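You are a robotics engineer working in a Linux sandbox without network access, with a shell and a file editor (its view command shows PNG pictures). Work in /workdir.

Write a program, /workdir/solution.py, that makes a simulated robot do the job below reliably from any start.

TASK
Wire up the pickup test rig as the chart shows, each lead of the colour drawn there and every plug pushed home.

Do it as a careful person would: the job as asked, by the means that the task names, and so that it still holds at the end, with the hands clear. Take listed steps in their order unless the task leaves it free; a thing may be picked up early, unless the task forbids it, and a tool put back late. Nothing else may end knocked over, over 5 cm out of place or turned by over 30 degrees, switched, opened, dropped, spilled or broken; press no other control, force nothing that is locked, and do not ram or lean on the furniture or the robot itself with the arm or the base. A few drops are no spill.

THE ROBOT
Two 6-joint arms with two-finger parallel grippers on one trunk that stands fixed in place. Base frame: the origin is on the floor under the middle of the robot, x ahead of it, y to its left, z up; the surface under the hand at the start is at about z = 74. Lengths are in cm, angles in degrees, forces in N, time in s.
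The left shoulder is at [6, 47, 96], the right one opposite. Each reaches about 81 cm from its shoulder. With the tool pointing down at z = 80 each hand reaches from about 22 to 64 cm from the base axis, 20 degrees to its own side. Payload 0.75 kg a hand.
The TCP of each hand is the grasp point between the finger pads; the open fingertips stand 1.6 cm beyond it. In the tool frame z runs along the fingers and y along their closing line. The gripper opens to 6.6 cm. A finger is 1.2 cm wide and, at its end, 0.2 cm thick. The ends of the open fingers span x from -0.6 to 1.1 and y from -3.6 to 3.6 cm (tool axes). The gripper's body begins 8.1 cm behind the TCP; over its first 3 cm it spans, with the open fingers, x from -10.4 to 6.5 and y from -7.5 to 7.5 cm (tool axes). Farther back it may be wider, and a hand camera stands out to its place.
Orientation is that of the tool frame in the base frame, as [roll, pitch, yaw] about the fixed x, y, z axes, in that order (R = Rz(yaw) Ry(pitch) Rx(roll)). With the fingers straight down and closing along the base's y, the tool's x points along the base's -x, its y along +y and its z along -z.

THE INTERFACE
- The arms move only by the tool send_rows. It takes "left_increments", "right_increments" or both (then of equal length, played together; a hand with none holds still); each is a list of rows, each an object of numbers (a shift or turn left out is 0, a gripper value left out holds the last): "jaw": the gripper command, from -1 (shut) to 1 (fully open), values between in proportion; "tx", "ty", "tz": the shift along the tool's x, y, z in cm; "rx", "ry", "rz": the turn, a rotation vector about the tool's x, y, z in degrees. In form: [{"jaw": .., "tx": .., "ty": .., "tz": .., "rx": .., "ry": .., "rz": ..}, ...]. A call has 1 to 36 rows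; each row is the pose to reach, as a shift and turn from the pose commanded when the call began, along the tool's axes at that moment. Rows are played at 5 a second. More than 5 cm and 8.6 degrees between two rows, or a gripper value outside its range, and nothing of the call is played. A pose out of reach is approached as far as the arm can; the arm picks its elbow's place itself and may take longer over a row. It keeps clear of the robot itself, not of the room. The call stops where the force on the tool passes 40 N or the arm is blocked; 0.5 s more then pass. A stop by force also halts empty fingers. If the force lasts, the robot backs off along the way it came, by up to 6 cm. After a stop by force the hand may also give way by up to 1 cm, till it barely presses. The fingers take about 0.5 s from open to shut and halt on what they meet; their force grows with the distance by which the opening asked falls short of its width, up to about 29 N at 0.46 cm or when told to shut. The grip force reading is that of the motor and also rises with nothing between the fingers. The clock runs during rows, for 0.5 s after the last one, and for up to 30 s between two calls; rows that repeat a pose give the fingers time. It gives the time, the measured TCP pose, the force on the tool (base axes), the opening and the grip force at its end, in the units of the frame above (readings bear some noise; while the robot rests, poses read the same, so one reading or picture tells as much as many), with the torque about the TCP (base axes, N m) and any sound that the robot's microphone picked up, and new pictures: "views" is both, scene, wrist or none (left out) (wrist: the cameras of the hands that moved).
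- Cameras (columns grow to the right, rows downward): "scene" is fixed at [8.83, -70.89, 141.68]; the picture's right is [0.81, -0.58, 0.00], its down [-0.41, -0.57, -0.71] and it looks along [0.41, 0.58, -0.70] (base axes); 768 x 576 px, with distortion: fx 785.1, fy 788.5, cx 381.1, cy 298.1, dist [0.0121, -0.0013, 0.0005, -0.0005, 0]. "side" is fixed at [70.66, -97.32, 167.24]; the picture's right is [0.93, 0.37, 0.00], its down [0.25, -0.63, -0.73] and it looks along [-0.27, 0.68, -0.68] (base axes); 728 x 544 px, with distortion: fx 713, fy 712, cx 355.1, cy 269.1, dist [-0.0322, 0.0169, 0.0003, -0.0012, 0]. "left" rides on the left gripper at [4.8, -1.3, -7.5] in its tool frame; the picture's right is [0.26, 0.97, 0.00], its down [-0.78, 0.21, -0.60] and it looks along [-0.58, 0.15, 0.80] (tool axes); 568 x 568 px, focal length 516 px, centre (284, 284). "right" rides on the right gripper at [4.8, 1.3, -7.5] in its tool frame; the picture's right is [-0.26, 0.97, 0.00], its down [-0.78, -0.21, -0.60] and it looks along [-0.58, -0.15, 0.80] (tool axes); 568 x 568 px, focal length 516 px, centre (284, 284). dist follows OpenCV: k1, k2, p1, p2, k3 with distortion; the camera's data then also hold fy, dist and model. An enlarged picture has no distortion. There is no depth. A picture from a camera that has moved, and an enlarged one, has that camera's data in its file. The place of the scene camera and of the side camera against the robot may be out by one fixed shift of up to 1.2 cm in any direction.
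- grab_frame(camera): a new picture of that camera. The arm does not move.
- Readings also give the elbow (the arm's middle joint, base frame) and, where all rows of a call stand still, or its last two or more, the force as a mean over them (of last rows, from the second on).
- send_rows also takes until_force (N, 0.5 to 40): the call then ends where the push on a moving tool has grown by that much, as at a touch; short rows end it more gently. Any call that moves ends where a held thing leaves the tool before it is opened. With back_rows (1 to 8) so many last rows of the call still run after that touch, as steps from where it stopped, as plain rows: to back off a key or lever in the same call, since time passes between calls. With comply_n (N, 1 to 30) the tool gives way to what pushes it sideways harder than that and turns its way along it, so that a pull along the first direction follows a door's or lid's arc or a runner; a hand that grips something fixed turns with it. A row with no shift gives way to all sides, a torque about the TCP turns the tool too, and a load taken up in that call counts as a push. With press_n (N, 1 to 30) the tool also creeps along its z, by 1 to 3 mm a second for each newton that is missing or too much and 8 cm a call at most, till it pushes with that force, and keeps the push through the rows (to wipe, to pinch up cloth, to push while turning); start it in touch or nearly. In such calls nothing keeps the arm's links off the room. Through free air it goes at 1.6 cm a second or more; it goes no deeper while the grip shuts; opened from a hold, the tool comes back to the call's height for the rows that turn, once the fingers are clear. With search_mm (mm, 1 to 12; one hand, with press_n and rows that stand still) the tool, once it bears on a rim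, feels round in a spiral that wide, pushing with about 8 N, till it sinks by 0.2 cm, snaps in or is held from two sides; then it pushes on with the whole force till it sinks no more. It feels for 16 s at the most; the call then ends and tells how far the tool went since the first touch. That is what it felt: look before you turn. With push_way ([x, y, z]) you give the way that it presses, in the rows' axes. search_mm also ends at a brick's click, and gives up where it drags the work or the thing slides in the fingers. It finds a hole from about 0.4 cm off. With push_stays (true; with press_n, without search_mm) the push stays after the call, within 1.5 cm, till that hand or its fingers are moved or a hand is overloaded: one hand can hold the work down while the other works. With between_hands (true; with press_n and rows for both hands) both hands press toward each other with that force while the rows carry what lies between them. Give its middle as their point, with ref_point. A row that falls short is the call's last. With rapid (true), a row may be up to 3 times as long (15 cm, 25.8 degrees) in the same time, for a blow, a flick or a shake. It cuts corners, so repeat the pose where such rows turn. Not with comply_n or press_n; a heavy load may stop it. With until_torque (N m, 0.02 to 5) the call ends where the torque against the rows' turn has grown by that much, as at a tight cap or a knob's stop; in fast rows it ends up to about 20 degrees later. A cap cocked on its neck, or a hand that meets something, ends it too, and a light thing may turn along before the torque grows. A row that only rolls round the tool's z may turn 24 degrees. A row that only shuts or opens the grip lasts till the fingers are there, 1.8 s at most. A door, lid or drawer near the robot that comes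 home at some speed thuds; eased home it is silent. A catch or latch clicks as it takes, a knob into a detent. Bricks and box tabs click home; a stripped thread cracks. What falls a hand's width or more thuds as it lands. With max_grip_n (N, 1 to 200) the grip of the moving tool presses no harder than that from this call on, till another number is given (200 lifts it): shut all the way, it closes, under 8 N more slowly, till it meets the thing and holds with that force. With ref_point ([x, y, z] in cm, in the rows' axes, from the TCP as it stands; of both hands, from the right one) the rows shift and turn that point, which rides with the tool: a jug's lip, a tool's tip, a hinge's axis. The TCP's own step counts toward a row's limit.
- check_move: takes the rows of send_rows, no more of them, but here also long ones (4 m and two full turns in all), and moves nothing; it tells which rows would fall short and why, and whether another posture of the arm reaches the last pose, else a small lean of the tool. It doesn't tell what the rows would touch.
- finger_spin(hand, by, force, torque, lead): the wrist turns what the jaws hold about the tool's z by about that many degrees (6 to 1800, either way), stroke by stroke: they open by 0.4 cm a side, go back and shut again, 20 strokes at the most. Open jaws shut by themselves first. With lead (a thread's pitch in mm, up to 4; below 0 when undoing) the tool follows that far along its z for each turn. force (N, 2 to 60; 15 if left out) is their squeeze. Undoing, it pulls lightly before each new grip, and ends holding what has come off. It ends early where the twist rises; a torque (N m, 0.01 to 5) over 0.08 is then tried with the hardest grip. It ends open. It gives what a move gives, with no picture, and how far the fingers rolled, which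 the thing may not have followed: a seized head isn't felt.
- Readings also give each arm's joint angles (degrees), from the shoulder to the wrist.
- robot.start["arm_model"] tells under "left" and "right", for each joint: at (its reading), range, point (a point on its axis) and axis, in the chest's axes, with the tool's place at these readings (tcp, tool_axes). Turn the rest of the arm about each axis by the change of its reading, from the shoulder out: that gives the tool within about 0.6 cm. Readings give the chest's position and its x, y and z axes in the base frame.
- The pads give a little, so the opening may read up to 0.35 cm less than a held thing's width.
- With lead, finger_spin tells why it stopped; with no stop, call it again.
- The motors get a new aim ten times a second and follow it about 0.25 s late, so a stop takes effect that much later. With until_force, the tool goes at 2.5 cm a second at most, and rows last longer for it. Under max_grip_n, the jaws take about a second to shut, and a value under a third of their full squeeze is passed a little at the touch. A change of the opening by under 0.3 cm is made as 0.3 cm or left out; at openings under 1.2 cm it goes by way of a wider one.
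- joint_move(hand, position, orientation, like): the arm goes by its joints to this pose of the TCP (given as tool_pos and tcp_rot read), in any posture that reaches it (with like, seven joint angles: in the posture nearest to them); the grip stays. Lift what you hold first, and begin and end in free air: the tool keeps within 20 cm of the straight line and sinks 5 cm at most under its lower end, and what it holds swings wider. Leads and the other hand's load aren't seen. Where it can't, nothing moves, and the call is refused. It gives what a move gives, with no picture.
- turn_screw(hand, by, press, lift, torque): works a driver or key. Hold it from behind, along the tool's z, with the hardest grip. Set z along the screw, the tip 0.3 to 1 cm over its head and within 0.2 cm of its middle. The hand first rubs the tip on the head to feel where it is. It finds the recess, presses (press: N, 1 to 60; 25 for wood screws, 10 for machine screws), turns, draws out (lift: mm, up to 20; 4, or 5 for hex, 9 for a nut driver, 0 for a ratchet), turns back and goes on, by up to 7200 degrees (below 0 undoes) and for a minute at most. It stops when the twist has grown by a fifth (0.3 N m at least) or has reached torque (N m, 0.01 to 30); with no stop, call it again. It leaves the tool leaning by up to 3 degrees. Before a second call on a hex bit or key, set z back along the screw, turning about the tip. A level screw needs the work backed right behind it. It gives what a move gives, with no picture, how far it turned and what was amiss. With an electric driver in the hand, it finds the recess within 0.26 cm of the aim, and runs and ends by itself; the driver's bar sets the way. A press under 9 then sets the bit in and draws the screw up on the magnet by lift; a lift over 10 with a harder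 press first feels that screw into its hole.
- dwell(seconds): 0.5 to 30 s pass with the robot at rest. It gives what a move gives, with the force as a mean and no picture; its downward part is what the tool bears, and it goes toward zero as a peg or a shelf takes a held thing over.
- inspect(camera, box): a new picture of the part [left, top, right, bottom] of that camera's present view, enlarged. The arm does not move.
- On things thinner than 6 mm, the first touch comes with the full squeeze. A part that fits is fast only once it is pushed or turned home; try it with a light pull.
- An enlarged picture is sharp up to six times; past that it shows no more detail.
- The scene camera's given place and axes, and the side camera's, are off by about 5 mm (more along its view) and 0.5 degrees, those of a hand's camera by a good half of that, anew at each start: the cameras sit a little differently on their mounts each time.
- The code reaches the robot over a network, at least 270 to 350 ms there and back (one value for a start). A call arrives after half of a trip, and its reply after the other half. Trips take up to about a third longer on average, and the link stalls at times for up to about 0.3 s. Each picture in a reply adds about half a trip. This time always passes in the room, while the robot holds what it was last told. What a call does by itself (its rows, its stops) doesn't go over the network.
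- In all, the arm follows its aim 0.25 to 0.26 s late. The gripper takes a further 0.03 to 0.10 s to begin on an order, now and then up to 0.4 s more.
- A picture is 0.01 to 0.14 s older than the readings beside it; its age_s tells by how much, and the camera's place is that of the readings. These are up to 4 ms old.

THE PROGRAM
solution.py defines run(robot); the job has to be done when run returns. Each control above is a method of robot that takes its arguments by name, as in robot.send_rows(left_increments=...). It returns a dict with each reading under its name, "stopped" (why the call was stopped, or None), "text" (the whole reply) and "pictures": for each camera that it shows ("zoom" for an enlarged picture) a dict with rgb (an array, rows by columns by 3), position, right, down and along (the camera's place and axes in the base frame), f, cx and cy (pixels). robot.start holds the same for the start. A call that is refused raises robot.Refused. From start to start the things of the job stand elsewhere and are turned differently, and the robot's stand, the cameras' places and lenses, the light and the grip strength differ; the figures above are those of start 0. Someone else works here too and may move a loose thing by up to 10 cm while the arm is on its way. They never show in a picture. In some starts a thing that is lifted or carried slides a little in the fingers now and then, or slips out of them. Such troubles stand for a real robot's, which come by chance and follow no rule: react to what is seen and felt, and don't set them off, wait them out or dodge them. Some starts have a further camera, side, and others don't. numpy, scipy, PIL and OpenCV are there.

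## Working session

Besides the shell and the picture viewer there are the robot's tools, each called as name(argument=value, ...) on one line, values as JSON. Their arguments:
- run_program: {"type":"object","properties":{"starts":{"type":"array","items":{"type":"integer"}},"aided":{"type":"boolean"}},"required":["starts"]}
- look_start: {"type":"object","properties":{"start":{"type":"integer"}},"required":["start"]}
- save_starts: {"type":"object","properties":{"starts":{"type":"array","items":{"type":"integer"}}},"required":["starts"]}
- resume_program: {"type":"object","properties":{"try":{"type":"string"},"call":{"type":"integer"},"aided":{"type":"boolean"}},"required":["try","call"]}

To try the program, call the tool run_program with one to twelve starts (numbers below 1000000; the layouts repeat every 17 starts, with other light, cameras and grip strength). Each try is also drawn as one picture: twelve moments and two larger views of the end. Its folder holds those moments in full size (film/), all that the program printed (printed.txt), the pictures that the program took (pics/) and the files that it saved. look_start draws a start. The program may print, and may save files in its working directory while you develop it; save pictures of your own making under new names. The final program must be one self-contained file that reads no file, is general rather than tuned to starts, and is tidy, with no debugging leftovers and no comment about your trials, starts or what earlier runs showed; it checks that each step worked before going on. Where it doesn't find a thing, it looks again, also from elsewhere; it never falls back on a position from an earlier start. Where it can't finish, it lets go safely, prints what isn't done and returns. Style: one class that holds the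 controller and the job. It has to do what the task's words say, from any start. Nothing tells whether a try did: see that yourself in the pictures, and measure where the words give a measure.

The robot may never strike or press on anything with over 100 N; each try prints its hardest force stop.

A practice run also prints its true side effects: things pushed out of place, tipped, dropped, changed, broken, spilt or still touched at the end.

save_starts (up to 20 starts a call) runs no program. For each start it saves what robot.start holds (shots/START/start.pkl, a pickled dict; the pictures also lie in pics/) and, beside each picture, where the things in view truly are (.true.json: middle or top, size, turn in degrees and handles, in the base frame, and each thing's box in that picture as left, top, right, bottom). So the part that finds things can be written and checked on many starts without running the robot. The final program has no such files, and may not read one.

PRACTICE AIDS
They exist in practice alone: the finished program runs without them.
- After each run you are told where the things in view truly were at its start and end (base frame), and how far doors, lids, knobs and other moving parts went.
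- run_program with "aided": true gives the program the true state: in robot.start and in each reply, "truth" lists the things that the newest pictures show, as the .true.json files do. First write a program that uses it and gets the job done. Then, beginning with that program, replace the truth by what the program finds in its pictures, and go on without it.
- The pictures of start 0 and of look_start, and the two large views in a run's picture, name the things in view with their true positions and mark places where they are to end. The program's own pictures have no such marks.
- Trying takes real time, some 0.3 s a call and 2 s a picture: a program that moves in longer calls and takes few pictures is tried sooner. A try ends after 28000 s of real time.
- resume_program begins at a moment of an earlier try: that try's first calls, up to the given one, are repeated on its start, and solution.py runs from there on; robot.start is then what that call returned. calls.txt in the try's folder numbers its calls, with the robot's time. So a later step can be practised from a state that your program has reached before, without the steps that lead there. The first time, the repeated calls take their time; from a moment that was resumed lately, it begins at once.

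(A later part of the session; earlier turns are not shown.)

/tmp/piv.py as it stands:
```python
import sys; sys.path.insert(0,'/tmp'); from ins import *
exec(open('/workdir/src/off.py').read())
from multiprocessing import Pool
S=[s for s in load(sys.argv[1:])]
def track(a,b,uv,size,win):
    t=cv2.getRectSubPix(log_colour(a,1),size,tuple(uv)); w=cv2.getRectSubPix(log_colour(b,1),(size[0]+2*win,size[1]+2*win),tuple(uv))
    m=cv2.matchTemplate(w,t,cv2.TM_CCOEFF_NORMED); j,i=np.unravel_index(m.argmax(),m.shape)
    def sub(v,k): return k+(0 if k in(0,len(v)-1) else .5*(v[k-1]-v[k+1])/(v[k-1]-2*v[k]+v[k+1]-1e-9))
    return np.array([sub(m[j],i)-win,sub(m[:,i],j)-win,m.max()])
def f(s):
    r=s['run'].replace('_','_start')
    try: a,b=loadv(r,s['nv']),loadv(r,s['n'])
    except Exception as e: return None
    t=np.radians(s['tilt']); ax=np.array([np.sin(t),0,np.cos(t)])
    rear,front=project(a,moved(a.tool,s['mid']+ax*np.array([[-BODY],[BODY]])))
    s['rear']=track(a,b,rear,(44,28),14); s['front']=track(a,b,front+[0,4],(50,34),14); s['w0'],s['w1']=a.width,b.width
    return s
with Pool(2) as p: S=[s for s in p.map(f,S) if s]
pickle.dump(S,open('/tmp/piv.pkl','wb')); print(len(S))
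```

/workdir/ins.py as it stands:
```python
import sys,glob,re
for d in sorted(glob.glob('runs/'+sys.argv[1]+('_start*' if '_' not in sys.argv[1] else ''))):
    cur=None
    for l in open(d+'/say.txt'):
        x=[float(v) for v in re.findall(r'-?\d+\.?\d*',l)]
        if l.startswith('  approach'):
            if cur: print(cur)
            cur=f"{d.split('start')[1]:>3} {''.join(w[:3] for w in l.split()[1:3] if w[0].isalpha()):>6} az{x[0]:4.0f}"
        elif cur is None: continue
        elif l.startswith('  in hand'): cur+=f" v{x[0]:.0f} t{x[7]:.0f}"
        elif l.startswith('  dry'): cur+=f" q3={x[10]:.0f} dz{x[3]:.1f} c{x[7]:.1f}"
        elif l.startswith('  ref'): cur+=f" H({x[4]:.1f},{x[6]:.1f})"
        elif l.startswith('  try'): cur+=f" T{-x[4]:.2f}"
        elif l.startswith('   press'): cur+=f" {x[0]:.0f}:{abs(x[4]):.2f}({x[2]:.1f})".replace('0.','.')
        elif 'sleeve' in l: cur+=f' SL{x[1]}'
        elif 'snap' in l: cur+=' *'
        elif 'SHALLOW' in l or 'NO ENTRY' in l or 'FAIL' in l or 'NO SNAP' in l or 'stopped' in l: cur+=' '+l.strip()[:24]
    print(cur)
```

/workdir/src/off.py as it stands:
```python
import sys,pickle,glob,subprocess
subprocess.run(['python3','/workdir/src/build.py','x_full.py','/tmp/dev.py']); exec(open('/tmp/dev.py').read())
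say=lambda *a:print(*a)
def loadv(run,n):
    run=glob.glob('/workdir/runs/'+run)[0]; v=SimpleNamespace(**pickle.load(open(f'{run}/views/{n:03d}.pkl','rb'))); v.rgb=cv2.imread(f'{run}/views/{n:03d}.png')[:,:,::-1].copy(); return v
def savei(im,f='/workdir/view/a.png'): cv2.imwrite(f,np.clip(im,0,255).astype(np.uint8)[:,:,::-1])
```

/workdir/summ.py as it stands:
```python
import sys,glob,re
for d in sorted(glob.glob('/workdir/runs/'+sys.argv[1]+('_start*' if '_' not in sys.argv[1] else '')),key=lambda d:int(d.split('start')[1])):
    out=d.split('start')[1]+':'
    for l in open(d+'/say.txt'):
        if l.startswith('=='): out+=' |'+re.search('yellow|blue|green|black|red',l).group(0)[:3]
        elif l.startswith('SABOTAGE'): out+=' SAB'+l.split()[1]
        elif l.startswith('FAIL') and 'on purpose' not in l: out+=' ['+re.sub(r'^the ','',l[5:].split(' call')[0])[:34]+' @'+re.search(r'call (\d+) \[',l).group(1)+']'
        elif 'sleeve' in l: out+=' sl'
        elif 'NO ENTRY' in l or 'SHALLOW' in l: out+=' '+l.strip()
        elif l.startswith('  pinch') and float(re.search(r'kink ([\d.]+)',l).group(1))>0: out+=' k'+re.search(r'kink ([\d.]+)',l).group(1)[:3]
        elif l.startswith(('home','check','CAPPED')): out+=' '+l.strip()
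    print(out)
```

```bash
cd /workdir; python3 summ.py 050; python3 /tmp/piv.py 050; python3 /tmp/piv2.py 2>/dev/null | head -9;  python3 /tmp/ins.py 050
```

```text
35: |yel |blu |gre |bla |bla |bla |red check 0 [] home 14 1747.3
38: |yel |blu |gre |bla |bla |bla |red check 0 [] home 14 1695.3
45: |yel |blu |gre |bla SABH |bla |bla |red check 0 [] home 14 1890.0
46: |yel |blu |gre |bla |bla |bla |red check 0 [] home 14 1781.5
47: |yel sl |blu |gre |bla |bla |bla |red check 0 [] home 14 1804.6
48: |yel SHALLOW SHALLOW NO ENTRY NO ENTRY [plug does not go into selector mid @168] [right hand does not have the cord @183] [right hand does not have the cord @196] [right hand does not have the cord @210] k0.4 [plug has turned in the fingers @260] CAPPED home 0 676.5
49: |yel SABH |blu SABH |gre |bla NO ENTRY |bla sl |bla |red SHALLOW [plug has turned in the fingers @814] check 0 [] home 14 2201.6
50: |yel sl |blu |gre [right hand does not have the plug @232] SABH |bla SABH |bla |bla |red check 0 [] home 14 2059.3
53: |yel |blu SABH |gre |bla |bla |bla |red check 0 [] home 14 1804.0
58: |yel |blu |gre [stopped in row 2 (right hand): the @280] |bla NO ENTRY NO ENTRY [plug has turned in the fingers @456] NO ENTRY NO ENTRY |bla [plug has turned in the fingers @639] k0.1 [stopped in row 7 (left hand): the  @649] k0.1 [stopped in row 2 (right hand): the @706] CAPPED home 9 1741.1
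59: |yel |blu SABH |gre |bla |bla SABH |bla |red check 0 [] home 14 1846.4
68: |yel |blu |gre |bla |bla |bla |red check 0 [] home 14 1784.0
134
table                  n  68 bad   0 rear dy [-0.   0.   0.5] front dx [-0.3  1.3  3.7] dy [0.  0.6 1.5] err 0.12 dw 0.000
1-1.095                n  38 bad   3 rear dy [-0.   0.1  1.8] front dx [-1.7  0.3  3.1] dy [-0.8 -0.   1.3] err 0.10 dw 0.000
1.095-1.115            n  18 bad   3 rear dy [0.  0.3 2.1] front dx [-1.7 -0.1  2.4] dy [-1.1  0.1  0.9] err 0.13 dw 0.003
1.115-1.135            n   5 bad   0 rear dy [0.2 0.7 2. ] front dx [-2.7 -1.5  1.6] dy [-0.5  0.1  1.4] err 0.01 dw 0.014
1.135-1.155            n   2 bad   1 rear dy [0.3 0.4 0.5] front dx [-0.4  0.5  1.4] dy [0.6 0.9 1.1] err 0.08 dw 0.000
1.155-1.175            n   1 bad   0 rear dy [-0.2 -0.2 -0.2] front dx [0.6 0.6 0.6] dy [0.2 0.2 0.2] err 0.05 dw 0.020
1.175-1.195            n   1 bad   0 rear dy [0. 0. 0.] front dx [3.5 3.5 3.5] dy [-0.9 -0.9 -0.9] err 0.10 dw 0.000
1.195-1.215            n   1 bad   0 rear dy [0.2 0.2 0.2] front dx [3.6 3.6 3.6] dy [-2.8 -2.8 -2.8] err 0.07 dw 0.000
amp in second          n   9 bad   2 rear dy [-0.   0.4  2.9] front dx [-1.9  0.1  1.5] dy [-2.3 -0.3  0.6] err 0.13 dw 0.000
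table left 38 {'snap': 38} tries [32  5  1] z1 hist [ 4  5  1  6 17  5  0]
    mid [0.26 0.02 1.22] [0.12 0.03 0.11] tilt -0.0 1.5 h [ 0.09 -0.06 -0.08] [0.12 0.06 0.07] t1 [-0.05  0.01 -0.28] [0.06 0.04 0.14] shift [31  5  2]
table right 30 {'snap': 30} tries [28  2] z1 hist [ 0  5  0  0 20  5  0]
    mid [ 0.41 -0.02  1.41] [0.11 0.02 0.09] tilt 0.9 1.1 h [ 0.24  0.02 -0.1 ] [0.08 0.03 0.08] t1 [-0.03 -0.01 -0.32] [0.05 0.03 0.1 ] shift [28  2]
end right 1 {'snap': 1} tries [1] z1 hist [0 0 0 0 0 1 0]
    mid [0.74 0.   1.7 ] [0. 0. 0.] tilt 0.2 0.0 h [ 0.    0.   -0.11] [0. 0. 0.] t1 [-0.04  0.06 -0.43] [0. 0. 0.] shift [1]
second left 37 {'snap': 31, 'nosnap': 2, 'SHALLOW': 2, 'NOENTRY': 2} tries [31  6] z1 hist [ 4  3  0 10 14  6  0]
    mid [0.22 0.05 1.15] [0.32 0.05 0.26] tilt -0.2 2.6 h [ 0.22 -0.07 -0.11] [0.19 0.07 0.11] t1 [-0.02  0.02 -0.29] [0.05 0.03 0.12] shift [24  8  1  0  0  0  0  0  0  2]
second right 28 {'snap': 27, 'nosnap': 1} tries [28] z1 hist [ 0  5  1  0 15  6  1]
    mid [ 0.18 -0.02  1.11] [0.22 0.02 0.17] tilt -0.7 1.9 h [ 0.18  0.02 -0.1 ] [0.14 0.03 0.08] t1 [-0.03 -0.01 -0.32] [0.07 0.03 0.12] shift [23  5]
```

```bash
cd /workdir/src; wc -l *.py; cat a_base.py
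```

```text
   271 a_base.py
   367 b_vision.py
     5 build.py
  1057 c_class.py
    57 d_dev.py
     8 ed.py
     6 off.py
    22 t1.py
    23 t2.py
     6 t3.py
     7 t4.py
    15 t5.py
    23 t6.py
    15 t7.py
    18 t8.py
    10 t9.py
    14 x_back.py
     4 x_full.py
    10 x_look.py
    34 x_push.py
    27 x_sab.py
    17 x_seat.py
    12 x_tmp.py
    12 x_tone.py
    18 x_unplug.py
    11 x_watch.py
    18 x_yel.py
  2087 total
"""Wires up the pickup test rig with two arms.

For each lead one hand picks up a plug, and the other pinches the cord near the second plug, so that this hangs
ready. The first hand puts its plug in, takes the hanging one and puts that in too. The hand cameras find the things
and check the steps; a hole is found by sight and touch, and a plug is home when it has snapped in.
Lengths are in cm, angles in degrees, forces in N.
"""
import re
from contextlib import suppress
from functools import partial
from itertools import product
from types import SimpleNamespace

import cv2
import numpy as np
from scipy.ndimage import maximum_filter
from scipy.optimize import least_squares
from scipy.spatial.transform import Rotation

# The chart: colour, the two sockets, and the hand on whose side they lie. Far sockets come first.
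CHART = [('yellow', 'middle pickup', 'selector middle', 'left'),
         ('blue', 'neck pickup', 'selector neck', 'left'),
         ('green', 'bridge pickup', 'selector bridge', 'right'),
         ('black', 'tone out', 'amp in', 'left'),
         ('black', 'tone in', 'volume out', 'right'),
         ('black', 'selector out', 'volume in', 'right'),
         ('red', 'battery', 'amp power', 'left')]
PIN = {'yellow': 1.4, 'blue': 1.4, 'green': 1.4, 'black': 1.4, 'red': 1.0}
BODY = 1.3  # half the length of a plug's body

# The rig, from its middle. A box is its x, y, half length, half width and top.
TABLE, TOP = 74.0, 78.2
SOCKETS = {'neck pickup': (10.6, 11), 'middle pickup': (10.6, 0), 'bridge pickup': (10.6, -11),
           'selector neck': (0, 3.6), 'selector middle': (0, -1.2), 'selector bridge': (0, -6),
           'selector out': (0, -12), 'battery': (0, 12.5), 'amp power': (-10.8, 13.4), 'amp in': (-10.8, 8.6),
           'tone out': (-10.8, 2.4), 'tone in': (-10.8, -2.4), 'volume out': (-10.8, -8.6), 'volume in': (-10.8, -13.4)}
BOXES = [(0, 0, 16.5, 17.5, 75.2), (0, -4.4, 3.5, 10.9, TOP), (0, 12.5, 3.5, 3.1, TOP)] + [
    (x, y, length, width, top) for y in (-11, 0, 11)
    for x, length, width, top in ((-10.5, 3.6, 4.7, TOP), (10.8, 3.7, 4.7, TOP), (13.5, .9, 3.6, TOP + 1))]

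# The arms. Joint vectors leave out the third reading, which never moves.
SIDE = {'left': 1, 'right': -1}
OTHER = {'left': 'right', 'right': 'left'}
SHOULDER = {'left': np.array([6, 47, 96.]), 'right': np.array([6, -47, 96.])}
FACING = {'left': -70, 'right': 70}  # the azimuth in which a hand points when it works with the other one
SENSE = {'left': np.array([-1, 1, 1, -1, 1, -1]), 'right': np.ones(6)}
UPPER_ARM, FOREARM, HAND_LENGTH = np.array([5.955, 0, 30]), 30.0, 19.975
LOWEST, HIGHEST = np.array([-171, -100, 6, -171, -101, -171]), np.array([171, 67.5, 174, 171, 122, 171])
NEUTRAL = np.array([0, 0, 0, 0, 60, 0])
STIFFNESS = np.array([1.8, 5.3, 4.6, 1, 1, .5])  # N m for each degree between command and joint
FRICTION = np.array([.1, .68, .42, .2, .22, .25])  # degrees that a moving joint trails its command
SAG = np.array([0, -.14, -.11, -.8, -.3, 0])  # degrees of command for each N m of weight
DOWNWARD = np.array([1, 1, -1, 0, 0, 0])  # the way that the big joints slide in a stroke
LIKELY_ERRORS = np.array([.5, .25, .25, 3, 3, 3,  # of the joints' readings
                          .25, .25, .25, .3, .3, .3,  # of the camera's mount: turn and shift
                          .3, .3, .7, 3, 3, 1])  # of the arm's stand against the rig
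STEEP = (-25, -15, -5, 5, 15)  # tilts of the tool at which its camera looks down

# Pushes on a plug: the force, and by how much the hand rocks back and rolls aside. A plug goes home only when it
# stands straight, and the load tends to tip it forward.
FIRST_PUSHES = ((6, 3, 0), (9, 5, 1), (9, 9, 1), (9, 0, 0), (11, 5, -1))
HOME_PUSHES = ((11, 5, 1), (13, 8, 1), (13, 3, 1), (14, 11, 1), (14, 6, 3), (15, 0, 0), (15, 6, -1.5), (16, 14, 1),
               (17, 9, 1), (18, 4, 1), (20, 7, 0), (22, 2, 1))
PULLS = (3, 6, 9, 12, 15, 18, 20, 22, 24, 26, 28, 30, 30)

# Places in the tool frame. A plug is held at TILT to the fingers, its pin on the camera's side; a cord at CORD_TILT.
TILT, CORD_TILT, OPEN = 50, 70, 6.6
GRASP, TABLE_GRASP = np.array([.05, 0, 1]), np.array([.15, 0, 1.25])
PINCH, CORNER = np.array([.2, 0, .4]), np.array([.75, 0, 1.55])
FINGER = ((1.65, -.3, .88, .3), (-1.5, -1, 1.55, 1.3), (-5, -1.6, 2.4, 3.5))  # z, span of x, thickness
HAND = np.array([p for x0, x1, y, z0, z1 in ((-3, 3, 7.6, -11.1, -8.1), (-10.4, 6.5, 2.3, -12, -8.1),
                                             (-1.5, 2, 4.2, -8.1, -4.5), (-3.5, 3.5, 3.5, -20, -12))
                 for p in product(np.linspace(x0, x1, 8), np.linspace(-y, y, 7), (z0, z1))])
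UP, ACROSS, LEVEL = np.array([0, 0, 1.]), np.array([0, 1., 0]), np.array([1, 1, 0.])


# ---------------------------------------------------------------- geometry

def length(v):
    return np.linalg.norm(v, axis=-1)


def unit(v):
    return np.asarray(v, float) / length(v)[..., None]


def turn(degrees):
    """The rotation matrix of a rotation vector."""
    return cv2.Rodrigues(np.radians(np.asarray(degrees, float)))[0]


def pose(R=np.eye(3), p=(0, 0, 0)):
    T = np.eye(4)
    T[:3, :3], T[:3, 3] = R, p
    return T


def inverse(T):
    return pose(T[:3, :3].T, -T[:3, :3].T @ T[:3, 3])


def moved(T, points):
    return np.asarray(points) @ T[:3, :3].T + T[:3, 3]


def twist(A, B):
    """The shift and the turn that lead from pose A to pose B."""
    return np.r_[B[:3, 3] - A[:3, 3], Rotation.from_matrix(B[:3, :3] @ A[:3, :3].T).as_rotvec(degrees=True)]


def heading(azimuth):
    return turn(UP * azimuth)[:, 0]


def azimuth_of(d):
    return np.degrees(np.arctan2(d[1], d[0]))


def tilt_of(axis):
    return np.degrees(np.arctan2(axis[0], axis[2]))


def lean(azimuth, tilt):
    """The tool points toward the azimuth, by tilt from straight down; above 0 the camera is underneath."""
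    return turn(UP * azimuth) @ turn(ACROSS * -tilt) @ np.diag([-1., 1, -1])


def grasp_frame(axis, closing, tilt=TILT):
    """The tool's orientation that has a thing's axis at this tilt to the fingers and closes across it."""
    closing = unit(closing - axis * (closing @ axis))
    return np.c_[np.cross(closing, axis), closing, axis] @ turn(ACROSS * -tilt)


def taking(axis, azimuth, slant):
    """The tool's orientation toward the azimuth in which it takes a hanging plug, rolled by at least this slant."""
    across = heading(azimuth + 90)
    aside = axis @ across
    return grasp_frame(unit(axis + across * np.copysign(max(np.radians(slant) - abs(aside), 0), aside)), across)


def upright(axis, azimuth):
    """The tool's orientation toward the azimuth that has this axis of the tool frame point straight down."""
    across = unit(np.cross(UP, axis))
    return lean(azimuth, 90) @ np.array([axis, across, np.cross(axis, across)])


def slant_of(axis):
    return np.degrees(np.arccos(-axis[2]))


def square_to(axis):
    """Two directions at right angles to each other and to the axis."""
    return np.linalg.svd(axis[None])[2][1:]


def grid(centre, half, step):
    spans = [c + np.arange(-(h // step), h // step + 1) * step for c, h in zip(centre, half)]
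    return np.stack(np.meshgrid(*spans), -1).reshape(-1, 3)


def between(points, at, places):
    """Linear interpolation between the rows of points, which stand at these places."""
    return np.array([np.interp(at, places, column) for column in np.transpose(points)]).T


def inward(first, second):
    """Whether the second socket lies nearer to the robot than the first."""
    return SOCKETS[second][0] < SOCKETS[first][0]


def finger_points(width):
    """Points on the surface of both fingers at this opening."""
    slices = between(FINGER, np.linspace(0, 2, 7), range(3))
    return np.array([(x, side * (width / 2 + y), z) for side in (-1, 1) for z, x0, x1, thick in slices
                     for x in (x0, x1) for y in (-.04, thick)])


# ---------------------------------------------------------------- the arm's model

def links(hand, q):
    """The joints' axes, a point on each, and the tool's pose."""
    frames = [np.eye(3)]
    for angle, axis in zip(q * SENSE[hand], (UP, ACROSS, ACROSS, UP, ACROSS, UP)):
        frames.append(frames[-1] @ turn(axis * angle))
    axes = np.array([R[:, k] for R, k in zip(frames, (2, 1, 1, 2, 1, 2))]) * SENSE[hand][:, None]
    elbow = SHOULDER[hand] + frames[2] @ UPPER_ARM
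    wrist = elbow + frames[3][:, 2] * FOREARM
    return axes, np.repeat([SHOULDER[hand], elbow, wrist], 2, 0), pose(frames[6], wrist + frames[6][:, 2] * HAND_LENGTH)


def forward(hand, q):
    return links(hand, q)[2]


def postures(hand, T):
    """Both postures of the wrist that give this pose, and how far the wrist is from the shoulder."""
    w = T[:3, 3] - HAND_LENGTH * T[:3, 2] - SHOULDER[hand]
    upper, crook = length(UPPER_ARM), np.arctan2(UPPER_ARM[0], UPPER_ARM[2])
    bend = np.arccos(np.clip((w @ w - upper ** 2 - FOREARM ** 2) / (2 * upper * FOREARM), -1, 1))
    rise = np.arctan2(length(w[:2]), w[2]) - np.arctan2(FOREARM * np.sin(bend), upper + FOREARM * np.cos(bend))
    arm = np.degrees([np.arctan2(w[1], w[0]), rise - crook, bend + crook])
    W = (turn(UP * arm[0]) @ turn(ACROSS * (arm[1] + arm[2]))).T @ T[:3, :3]
    wrist = np.degrees([np.arctan2(W[1, 2], W[0, 2]), np.arccos(np.clip(W[2, 2], -1, 1)),
                        np.arctan2(W[2, 1], -W[2, 0])])
    flipped = (wrist * [1, -1, 1] + [0, 180, 0]) % 360 - 180
    return [np.r_[arm, end] * SENSE[hand] for end in (wrist, flipped)], length(w)


def jacobian(hand, q, point=(0, 0, 0)):
    """The shift of a point of the tool, and the tool's turn, for a degree of each joint."""
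    axes, pivots, T = links(hand, q)
    return np.r_[np.radians(np.cross(axes, moved(T, point) - pivots)).T, axes.T]


def sag(hand, q):
    """What the command has to add to a posture for the arm's own weight."""
    axes, pivots, T = links(hand, q)
    shoulder, elbow, wrist = pivots[::2]
    masses = [(.8, shoulder + .7 * (elbow - shoulder), 1), (.35, elbow + .35 * (wrist - elbow), 2),
              (.42, elbow + .83 * (wrist - elbow), 3), (.75, moved(T, [-.7, 0, -.53 * HAND_LENGTH]), 5)]
    torque = sum((np.cross(place - pivots, -UP * 9.81 * kg) * axes).sum(1) * (np.arange(6) <= last)
                 for kg, place, last in masses)
    return SAG * torque / 100


def strain(hand, q, point, force):
    """What the command has to add to a posture for this point of the tool to push with this force."""
    return np.degrees(jacobian(hand, q, point)[:3].T @ force) / 100 / STIFFNESS


def platform_gap(hand, q):
    """How far the hand stays from the robot's own platform."""
    x, _, z = moved(forward(hand, q), HAND).T
    return np.maximum(x - 17.2, z - 83.5).min()


def offset(x):
    return pose(turn(x[:3]), x[3:])


def stand(errors):
    """The small motion that takes an arm's own frame into that of the rig."""
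    middle = pose(p=(45, 0, TOP))
    return middle @ offset(errors[12:]) @ inverse(middle)


def true_camera(hand, view, errors):
    return stand(errors) @ forward(hand, view.q + errors[:6]) @ view.mount @ offset(errors[6:12])


def row(hand, start, q):
    """The row that leads from one joint command to another."""
    step = twist(pose(), inverse(forward(hand, start)) @ forward(hand, q))
    return dict(zip(('tx', 'ty', 'tz', 'rx', 'ry', 'rz'), step.tolist()))


def rows_needed(hand, path, pace):
    """The share of a row that each step of a path takes, at this many cm to a row."""
    poses = [forward(hand, q) for q in path]
    steps = np.array([twist(A, B) for A, B in zip(poses, poses[1:])])
    return np.max([length(steps[:, :3]) / pace, length(steps[:, 3:]) / 7.5, abs(np.diff(path, axis=0)).max(1) / 12], 0)


def paced(paths, pace):
    """The hands' paths, which run in step, cut into rows that begin and end gently."""
    paths = {hand: between(path, np.linspace(0, 1, 61), np.linspace(0, 1, len(path))) for hand, path in paths.items()}
    marks = np.r_[0, np.cumsum(np.max([rows_needed(hand, path, pace) for hand, path in paths.items()], 0) + 1e-6)]
    cuts = np.linspace(0, marks[-1], int(marks[-1]) + 2)[1:]
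    if len(cuts) > 2:
        cuts = np.r_[cuts[0] / 2, cuts[:-1], (cuts[-2] + 2 * cuts[-1]) / 3, cuts[-1]]
    return {hand: between(path, cuts, marks) for hand, path in paths.items()}
```

```bash
cd /workdir/src; sed -n 1,420p c_class.py
```

```text
# ---------------------------------------------------------------- the controller and the job

class Wiring:
    """Drives both arms and does the job. A step that did not work raises RuntimeError."""

    def __init__(self, robot):
        self.robot, self.reading = robot, {}
        # An arm's grasp is 'plug', 'cord' or None; its plug is the pose of the nearest plug in the tool frame.
        # Askew marks a hold that is no good for plugging in.
        self.arms = {hand: SimpleNamespace(bias=np.zeros(6), way=np.zeros(6), errors=np.zeros(18), tips=np.zeros(3),
                                           sightings=[], wood=None, grasp=None, plug=None, askew=False)
                     for hand in SIDE}
        self.read(robot.start)
        for hand, arm in self.arms.items():
            arm.command = arm.q + sag(hand, arm.q)
            arm.mounts = [inverse(forward(hand, arm.q)) @ make_view(robot.start['pictures'][hand]).T]
        self.rig = self.lead = None
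        self.holes = {}  # sockets with a plug in them, and where their holes were felt
        self.home = set()  # those whose plug has snapped in
        self.lanes = {}  # for each hand, the x at which it last took a lead off the table
        self.snapped = False

    # ------------------------------------------------------------ readings

    def call(self, control, **arguments):
        reply = getattr(self.robot, control)(**arguments)
        for sound in re.findall(r'\b(?:snap|pop)\b', reply['text']):
            self.snapped = sound == 'snap'
        if 'time' in reply:
            self.read(reply)
        return reply

    def read(self, reply):
        """Keeps the readings. The joint angles are made finer by the tool's pose."""
        self.reading = reply
        weights = np.repeat([100, 30], 3)
        for hand, arm in self.arms.items():
            q = np.delete(reply[hand + '_joint angles'], 2)
            R = Rotation.from_euler('xyz', reply[hand + '_tcp_rot'], degrees=True).as_matrix()
            miss = twist(forward(hand, q), pose(R, reply[hand + '_tool_pos']))
            arm.q = q + np.linalg.lstsq(np.r_[jacobian(hand, q) * weights[:, None], 30 * np.eye(6)],
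                                        np.r_[miss * weights, np.zeros(6)], rcond=None)[0]
            arm.width, arm.squeeze = reply[hand + '_gripper_width'], reply[hand + '_grip_force']

    def tool(self, hand, q=None):
        """The true pose of the tool, now or in another posture."""
        arm = self.arms[hand]
        return stand(arm.errors) @ forward(hand, (arm.q if q is None else q) + arm.errors[:6]) @ pose(p=arm.tips)

    def at(self, hand, point=GRASP):
        return moved(self.tool(hand), point)

    def look(self, hand, reply=None):
        """What a hand's camera sees, with the true poses of the camera and the tool."""
        arm = self.arms[hand]
        view = make_view((reply or self.call('grab_frame', camera=hand))['pictures'][hand])
        view.q, view.mount = arm.q, inverse(forward(hand, arm.q)) @ view.T
        view.width, view.wood = arm.width, arm.wood
        arm.mounts.append(view.mount)
        view.T = true_camera(hand, view, arm.errors)
        view.tool = view.T @ inverse(np.median(arm.mounts, 0) @ offset(arm.errors[6:12])) @ pose(p=arm.tips)
        self.keep(view, hand)  #dev
        return view

    def check(self, hand):
        """Makes sure that the hand has the plug or the cord that it took."""
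        arm, grasp = self.arms[hand], self.arms[hand].grasp
        if grasp == 'plug' and .8 < arm.width < 1.5 and arm.squeeze > 8:
            return
        if grasp == 'cord' and arm.width < .8 and cord_in_fingers(self.look(hand), self.lead.colour) > .45:
            return
        arm.grasp = None
        raise RuntimeError(f'the {hand} hand does not have the {grasp}')

    # ------------------------------------------------------------ planning

    def socket(self, name):
        return np.r_[self.rig + SOCKETS[name], TOP]

    def sockets(self):
        return np.array([self.socket(name) for name in SOCKETS])

    def clearance(self, points):
        """How far points stay from the rig, its plugs and the chart. The table may be touched."""
        (x, y), z = (points[:, :2] - self.rig).T, points[:, 2]
        boxes = BOXES + [(*SOCKETS[name], .7, .7, TOP + 4) for name in self.holes]
        gaps = [np.max([abs(x - bx) - dx, abs(y - by) - dy, z - top], 0) for bx, by, dx, dy, top in boxes]
        chart = np.max([(16 + (z - TABLE) / 2 - x) * .9, abs(y) - 21, z - 102], 0)
        return np.min(gaps + [chart, z - TABLE + 1])

    def solve(self, hand, R, p, point=GRASP, near=None, reach=59.8, gap=.5):
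        """The posture that brings a point of the tool to p, or None."""
        arm = self.arms[hand]
        qs, stretch = postures(hand, inverse(stand(arm.errors)) @ pose(R, p - R @ (point + arm.tips)))
        qs = [q for q in qs - arm.errors[:6] if 15 < stretch < reach and (q > LOWEST).all() and (q < HIGHEST).all()]
        near = arm.q if near is None else near
        q = min(qs, key=lambda q: abs(q - near) @ [0, 0, 0, 1, 1, .5], default=None)
        return q if qs and platform_gap(hand, q) > gap else None

    def place(self, hand, q, p, point, elbow=24):
        """Posture q with its three big joints turned so that a point of the tool is at p, or as near to it as the
        least bend of the elbow allows."""
        q = q.copy()
        for _ in range(8):
            miss = p - moved(self.tool(hand, q), point)
            if length(miss) < .002:
                break
            J = jacobian(hand, q, point)[:3, :3]
            q[:3] += np.linalg.solve(J.T @ J + 1e-4 * np.eye(3), J.T @ miss).clip(-12, 12)
            q[2] = max(q[2], elbow)
        return q

    def within_reach(self, hand, R, p, point=GRASP):
        """p, drawn toward the shoulder till the hand reaches it."""
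        while self.solve(hand, R, p, point, reach=59) is None and length((p - SHOULDER[hand]) * LEVEL) > 50:
            p = p - unit((p - SHOULDER[hand]) * LEVEL) / 2
        return p

    def route(self, hand, goal, point=GRASP, via=(), turned_at=1):
        """Postures up to the goal: a point of the tool goes straight from via to via while the wrist turns evenly."""
        start = q = self.arms[hand].q
        corners = np.array([self.at(hand, point), *via, moved(self.tool(hand, goal), point)])
        marks = np.r_[0, np.cumsum(length(np.diff(corners, axis=0)) + 1e-6)]
        count = int(max(marks[-1] / 1.5, abs(goal - start)[3:].max() / 4 / turned_at, 1))
        path = []
        for part in np.arange(1, count) / count:
            wrist = (start + (goal - start) * min(part / turned_at, 1))[3:]
            q = self.place(hand, np.r_[q[:3], wrist], between(corners, part * marks[-1], marks), point)
            path.append(q)
        return path + [goal]

    def path(self, hand, R, p, point=GRASP, via=(), near=None, turned_at=1):
        goal = self.solve(hand, R, p, point, near)
        if goal is None:
            raise RuntimeError(f'the {hand} hand does not reach that far')
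        return self.route(hand, goal, point, via, turned_at)

    # ------------------------------------------------------------ moving

    def play(self, commands, width=None, hold=1, **options):
        """Sends each hand's joint commands as rows."""
        commands = {hand: [*path] + [path[-1]] * hold for hand, path in commands.items()}
        jaw = {} if width is None else {'jaw': 2 * width / OPEN - 1}
        for start in range(0, len(next(iter(commands.values()))), 36):
            parts = {hand: path[start:start + 36] for hand, path in commands.items()}
            reply = self.call('send_rows', **options, **{
                hand + '_increments': [{**row(hand, self.arms[hand].command, q), **jaw} for q in part]
                for hand, part in parts.items()})
            cut = reply['stopped'] or 'out of reach' in reply['text']
            for hand, part in parts.items():
                self.arms[hand].command = self.arms[hand].q if cut else part[-1]
            if reply['stopped']:
                raise RuntimeError(reply['stopped'])
            if cut:
                break
        return reply

    def steer(self, hand, commands, **options):
        """Plays commands one to a row, with more rows where a step is too long."""
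        rows = []
        for a, b in zip([self.arms[hand].command, *commands], commands):
            rows += list(np.linspace(a, b, int(rows_needed(hand, [a, b], 3.5)[0]) + 2)[1:])
        return self.play({hand: rows}, **options)

    def commands_for(self, hand, path):
        """The commands for a hand's postures, which lead them by the sag and the friction, and which joints move."""
        arm = self.arms[hand]
        last, led = arm.q, []
        for q in path:
            moves = abs(q - last) > [.02, .03, .03, .25, .15, .25]
            arm.way, last = np.where(moves, np.sign(q - last), arm.way), np.where(moves, q, last)
            led.append(q + sag(hand, q) + arm.way * FRICTION + arm.bias)
        arm.moving = last != arm.q
        return np.where(arm.moving, [arm.command, *led], arm.command)

    def rest_of(self, hand, path):
        """The way on along a path from where the hand is."""
        reached = abs(np.array(path) - self.arms[hand].q)[:, :3].sum(1).argmin()
        return self.route(hand, path[-1], via=[moved(self.tool(hand, q), GRASP) for q in path[reached + 1:-1]])

    def travel(self, paths, width=None, pace=3.5, hold=1, **options):
        """Takes the hands along their postures, and learns what the commands were off by. An arm that gets stuck,
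        as it may where its wrist is straight, goes on from there."""
        for _ in range(4):
            commands = {hand: self.commands_for(hand, path) for hand, path in paths.items()}
            reply = self.play(paced(commands, pace), width, hold, **options)
            if 'out of reach' not in reply['text']:
                break
            paths = {hand: self.rest_of(hand, path) for hand, path in paths.items()}
        for hand, path in paths.items():
            arm = self.arms[hand]
            if abs(arm.q - path[-1]).max() < 6 and 'out of reach' not in reply['text']:
                rest = arm.command - arm.q - sag(hand, arm.q) - arm.way * FRICTION
                arm.bias = np.where(arm.moving, rest.clip(-1, 1), arm.bias)
        return reply

    def goto(self, hand, R, p, point=GRASP, via=(), near=None, turned_at=1, **options):
        return self.travel({hand: self.path(hand, R, p, point, via, near, turned_at)}, **options)

    def swing_to(self, hand, goal, **options):
        """Goes by the joints, high above the table."""
        q = self.arms[hand].q
        return self.travel({hand: np.linspace(q, goal, int(abs(goal - q).max() / 4) + 2)[1:]}, **options)

    def shift(self, hand, step, **options):
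        goal = self.place(hand, self.arms[hand].q, self.at(hand) + step, GRASP, 32)
        self.travel({hand: self.route(hand, goal)}, **options)

    def settle(self, hand, p, point, tolerance, tries=2):
        for _ in range(tries):
            if length(p - self.at(hand, point)) > tolerance:
                self.travel({hand: [self.place(hand, self.arms[hand].q, p, point)]})

    def grip(self, hand, width, **options):
        self.play({hand: [self.arms[hand].command]}, width, 2, **options)
        return self.arms[hand].width

    def bear(self, hand, q, point=GRASP, force=0 * UP):
        """Takes posture q and pushes there with this force."""
        arm = self.arms[hand]
        arm.way = np.sign(q - arm.q) * (abs(q - arm.q) > .1)
        command = q + sag(hand, q) + arm.bias + arm.way * FRICTION + strain(hand, q, point, force)
        self.steer(hand, np.linspace(arm.command, command, 4)[1:])

    def ease(self, hand):
        self.bear(hand, self.arms[hand].q)

    def park(self, hand):
        goal = self.solve(hand, lean(0, 0), np.array([36, 62 * SIDE[hand], 104]), near=NEUTRAL)
        self.swing_to(hand, goal, pace=4.5)
        if abs(self.arms[hand].q - goal).max() > 10:
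            raise RuntimeError(f'the {hand} arm does not get out of the way')

    def let_go(self, hand):
        """Opens, and draws the fingers back the way they point."""
        self.arms[hand].grasp = None
        self.grip(hand, 3)
        back = -self.tool(hand)[:3, 2]
        self.shift(hand, back * 6)
        self.shift(hand, back * LEVEL * 8 + UP * np.clip(106 - self.at(hand)[2], 0, 20))

    def withdraw(self, hand):
        if abs(self.at(hand)[1]) < 55 or self.at(hand)[2] < 100:
            self.let_go(hand)
            self.park(hand)

    def make_way(self, hand, p):
        """Takes the other hand away if it is near the place where this one is to work."""
        if (self.at(OTHER[hand]) - p)[1] * SIDE[hand] > -27:
            self.withdraw(OTHER[hand])

    # ------------------------------------------------------------ getting to know the rig and the arms

    def rig_in(self, view):
        """The rig's middle as this view has it, or None."""
        rough = rough_rig(view)
        spots, sockets = empty_sockets(view, rough), np.array([(*rough + p, TOP) for p in SOCKETS.values()])
        known, seen = match_sockets(view, sockets, spots, 3)
        say('rig', rough, len(known))  #dev
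        return rough + (hit(view, spots[seen, :2], TOP) - sockets[known]).mean(0)[:2] if len(known) > 4 else None

    def find_rig(self):
        """Finds the rig roughly: in the fixed cameras, or else in those of the hands."""
        cameras = [name for name in ('scene', 'side') if name in self.robot.start['pictures']]
        places = [self.rig_in(make_view(self.call('grab_frame', camera=name)['pictures'][name])) for name in cameras]
        for hand, x in product(SIDE, (42, 35)):
            if all(place is None for place in places):
                view = self.view_of(hand, np.array([x, 4 * SIDE[hand], TOP]), 42, 0, STEEP)
                places.append(view and self.rig_in(view))
                self.park(hand)
        places = [place for place in places if place is not None]
        if not places:
            raise RuntimeError('the rig is not to be seen')
        self.rig = np.mean(places, 0)

    def view_of(self, hand, aim, distance, swivel, tilts):
        """Looks at the aim, with the first of these tilts that the arm reaches."""
        mount = self.arms[hand].mounts[0]
        for tilt in tilts:
            R = lean(azimuth_of(aim - SHOULDER[hand]) + swivel * SIDE[hand], tilt)
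            q = self.solve(hand, R, aim, moved(mount, UP * distance), NEUTRAL, 58.5)
            if q is not None:
                return self.look(hand, self.swing_to(hand, q, width=OPEN, hold=2, views='wrist'))
        return None

    def fit_errors(self, hand):
        """Fits the errors of the joints, of the camera's mount and of the arm's stand to the sockets seen so far."""
        arm, sockets = self.arms[hand], self.sockets()

        def misses(errors):
            pixels = np.concatenate([project(view, sockets[known], true_camera(hand, view, errors)) - spots
                                     for view, known, spots in arm.sightings]).ravel()
            return np.r_[np.sign(pixels) * np.sqrt(8 * np.log1p(pixels ** 2 / 2)), errors / LIKELY_ERRORS]

        arm.errors = least_squares(misses, arm.errors, method='lm').x

    def calibrate(self, hand):
        """Looks at the empty sockets from many sides, and at the hand's own fingertips."""
        arm, middle, views = self.arms[hand], np.r_[self.rig, TOP], []
        nearer = unit((SHOULDER[hand] - middle) * LEVEL)
        for swivel, tilt in ((0, 0), (-50, -12), (-100, -28), (0, 18), (50, -12), (100, -28), (25, 8), (-25, 8)):
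            view = next(filter(None, (self.view_of(hand, middle + nearer * back, 27, swivel, [tilt])
                                      for back in range(2, 15, 3))), None)
            if view:
                views.append(view)
                spots = empty_sockets(view, self.rig)
                known, seen = match_sockets(view, self.sockets(), spots, (14, 9, 9, 4)[min(len(arm.sightings), 3)])
                say('  learn', hand, view.n, len(known))  #dev
                if len(known) > 3:
                    arm.sightings.append((view, known, spots[seen, :2]))
                    self.fit_errors(hand)
            if len(arm.sightings) == 6:
                break
        if len(arm.sightings) < 4:
            raise RuntimeError(f'the {hand} camera does not find the sockets')
        beside = np.r_[self.rig + (0, 27 * SIDE[hand]), TABLE]
        views = [self.view_of(hand, beside + (dx, 0, 0), 34, 0, STEEP) for dx in (-6, 6)] + views
        arm.wood, arm.tips = wood_colour(views[:2]), fingertip_shift(views)
        say('tips', hand, arm.tips, 'errors', arm.errors)  #dev

    def prepare(self):
        for hand, arm in self.arms.items():
            self.park(hand)
            T = forward(hand, arm.command)
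            self.call('joint_move', hand=hand, position=T[:3, 3].tolist(), like=np.insert(arm.command, 2, 0).tolist(),
                      orientation=Rotation.from_matrix(T[:3, :3]).as_euler('xyz', degrees=True).tolist())
        self.find_rig()
        for hand in SIDE:
            self.calibrate(hand)
            self.park(hand)
        shift = np.mean([arm.errors[15:17] for arm in self.arms.values()], 0)
        self.rig -= shift
        for arm in self.arms.values():
            arm.errors[15:17] -= shift
        say('rig', self.rig, shift)  #dev

    # ------------------------------------------------------------ picking a lead up

    def search_table(self, hand, out):
        """The plugs of the lead's colour that lie on the table on this hand's side."""
        aims = [np.r_[self.rig + (dx, out * SIDE[hand]), TABLE] for dx in (-13, 0, 13)]
        self.make_way(hand, aims[1])
        views = list(filter(None, (self.view_of(hand, aim, 34, 0, STEEP) for aim in aims)))
        points = grid(np.r_[self.rig + (2, 33 * SIDE[hand]), TABLE + .6], (29, 15, 0), .3)
        say('  table views', [v.n for v in views])  #dev
        return find_plugs(views, self.lead.colour, points[points[:, 0] > 19.5], FLAT_AXES, .5, FLAT) if views else []

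    def views_of_rig(self):
        """Both hands in turn look down on the rig."""
        views = []
        for hand in SIDE:
            self.withdraw(OTHER[hand])
            aims = [np.r_[self.rig + (dx, dy * SIDE[hand]), TOP] for dx, dy in ((-9, 10), (9, 10), (7, -3), (-7, -3))]
            views += filter(None, (self.view_of(hand, aim, 34, 0, STEEP) for aim in aims))
            self.park(hand)
        say('  rig views', [v.n for v in views])  #dev
        return views

    def search_rig(self):
        """The loose plugs of the lead's colour on the rig or beside it, however they lie."""
        points = grid(np.r_[self.rig, TABLE + 5], (24, 22, 4.4), .4)
        points = points[points[:, 0] > 22]
        if self.lead.colour == 'black':
            x, y = (points[:, :2] - self.rig).T
            points = points[(abs(x - 13.5) > 1.8) | (abs(y) > 15.5)]  # the pickups' bars are black too
        for hole in self.holes.values():
            points = points[length((points - hole) * [1, 1, .3]) > 1.2]
        return find_plugs(self.views_of_rig(), self.lead.colour, points, ALL_AXES, .42)

    def hold_for(self, hand, plug):
        """The best way for a hand to come down on a lying plug: its cost and the tool's orientation. The hand may
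        come askew, since the shutting fingers turn the plug. A hold that is no good for plugging in costs more."""
        ways = []
        for skew, roll, tilt in product(range(-35, 36, 5), range(0, 360, 5), range(TILT, 131, 20)):
            along = turn(UP * skew) @ plug.axis
            closing = turn(along * roll) @ unit(np.cross(along, UP) + 1e-6)
            if abs(closing[2]) < .4:
                detour = 4 * (hand == self.lead.helper) + (6 + tilt / 30) * (tilt != TILT)
                ways.append((abs(skew) / 10 + abs(closing[2]) * 16 + detour, grasp_frame(along, closing, tilt)))
        for cost, R in sorted(ways, key=lambda way: way[0]):
            T = pose(R, plug.middle - R @ TABLE_GRASP)
            if (all(self.solve(hand, R, plug.middle + UP * z, TABLE_GRASP, reach=59.3) is not None for z in (0, 6))
                    and self.clearance(moved(T, HAND)) > .8
                    and self.clearance(moved(T, finger_points(2.2)) + UP * .65) > 0):
                return cost, R
        return np.inf, None

    def opening_for(self, view, plug, closing):
        """How wide to open, and how far to go aside, so that the fingers take this plug but no neighbour."""
        faces = dict.fromkeys((-1, 1), 1.7 if self.clearance(plug.middle[None]) > 1.5 else 1.2)
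        points = grid(plug.middle, (4, 4, 0), .25)
        for other in [other for colour in PIN for other in find_plugs([view], colour, points, FLAT_AXES, .45, FLAT)]:
            gap = (other.middle - plug.middle) @ closing
            if abs(gap) > .8 and abs((other.middle - plug.middle) @ plug.axis) < 2.5:
                faces[np.sign(gap)] = min(faces[np.sign(gap)], max(.6, abs(gap) / 2 - .1))
        return faces[1] + faces[-1], closing * (faces[1] - faces[-1]) / 2

    def shut(self, hand, grasp, plug):
        """Takes a plug or its cord, and keeps where the plug is in the tool frame."""
        arm, tool = self.arms[hand], self.tool(hand)
        middle, axis = moved(inverse(tool), plug.middle), plug.axis @ tool[:3, :3]
        self.grip(hand, 0)
        if grasp == 'plug':
            middle, axis = middle * [1, 0, 1], unit(axis * [1, 0, 1])
            arm.askew = abs(tilt_of(axis) - TILT) > 13
        arm.grasp, arm.plug = grasp, SimpleNamespace(middle=middle, axis=axis)

    def pick(self, hand, plug):
        """Looks at a lying plug from close by, comes down till the fingertips bear lightly, and lifts it."""
        width, aside, toward_camera = 3.4, 0, unit(self.arms[hand].mounts[0][:3, 3] * [1, 0, 1])
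        for lift in (6, 2.5):
            R = self.hold_for(hand, plug)[1]
            if R is None:
                raise RuntimeError('the plug lies out of reach')
            way = dict(via=[plug.middle + UP * 16], near=NEUTRAL, turned_at=.7) if lift == 6 else {}
            p = self.within_reach(hand, R, plug.middle + aside + unit(UP + R @ toward_camera) * lift, TABLE_GRASP)
            view = self.look(hand, self.goto(hand, R, p, TABLE_GRASP, **way, width=width, hold=2, views='wrist'))
            axes = [turn(UP * angle) @ plug.axis for angle in range(-45, 46, 15)]
            found = find_plugs([view], self.lead.colour, grid(plug.middle, (1.7, 1.7, 0), .2), axes, .4, FLAT)
```

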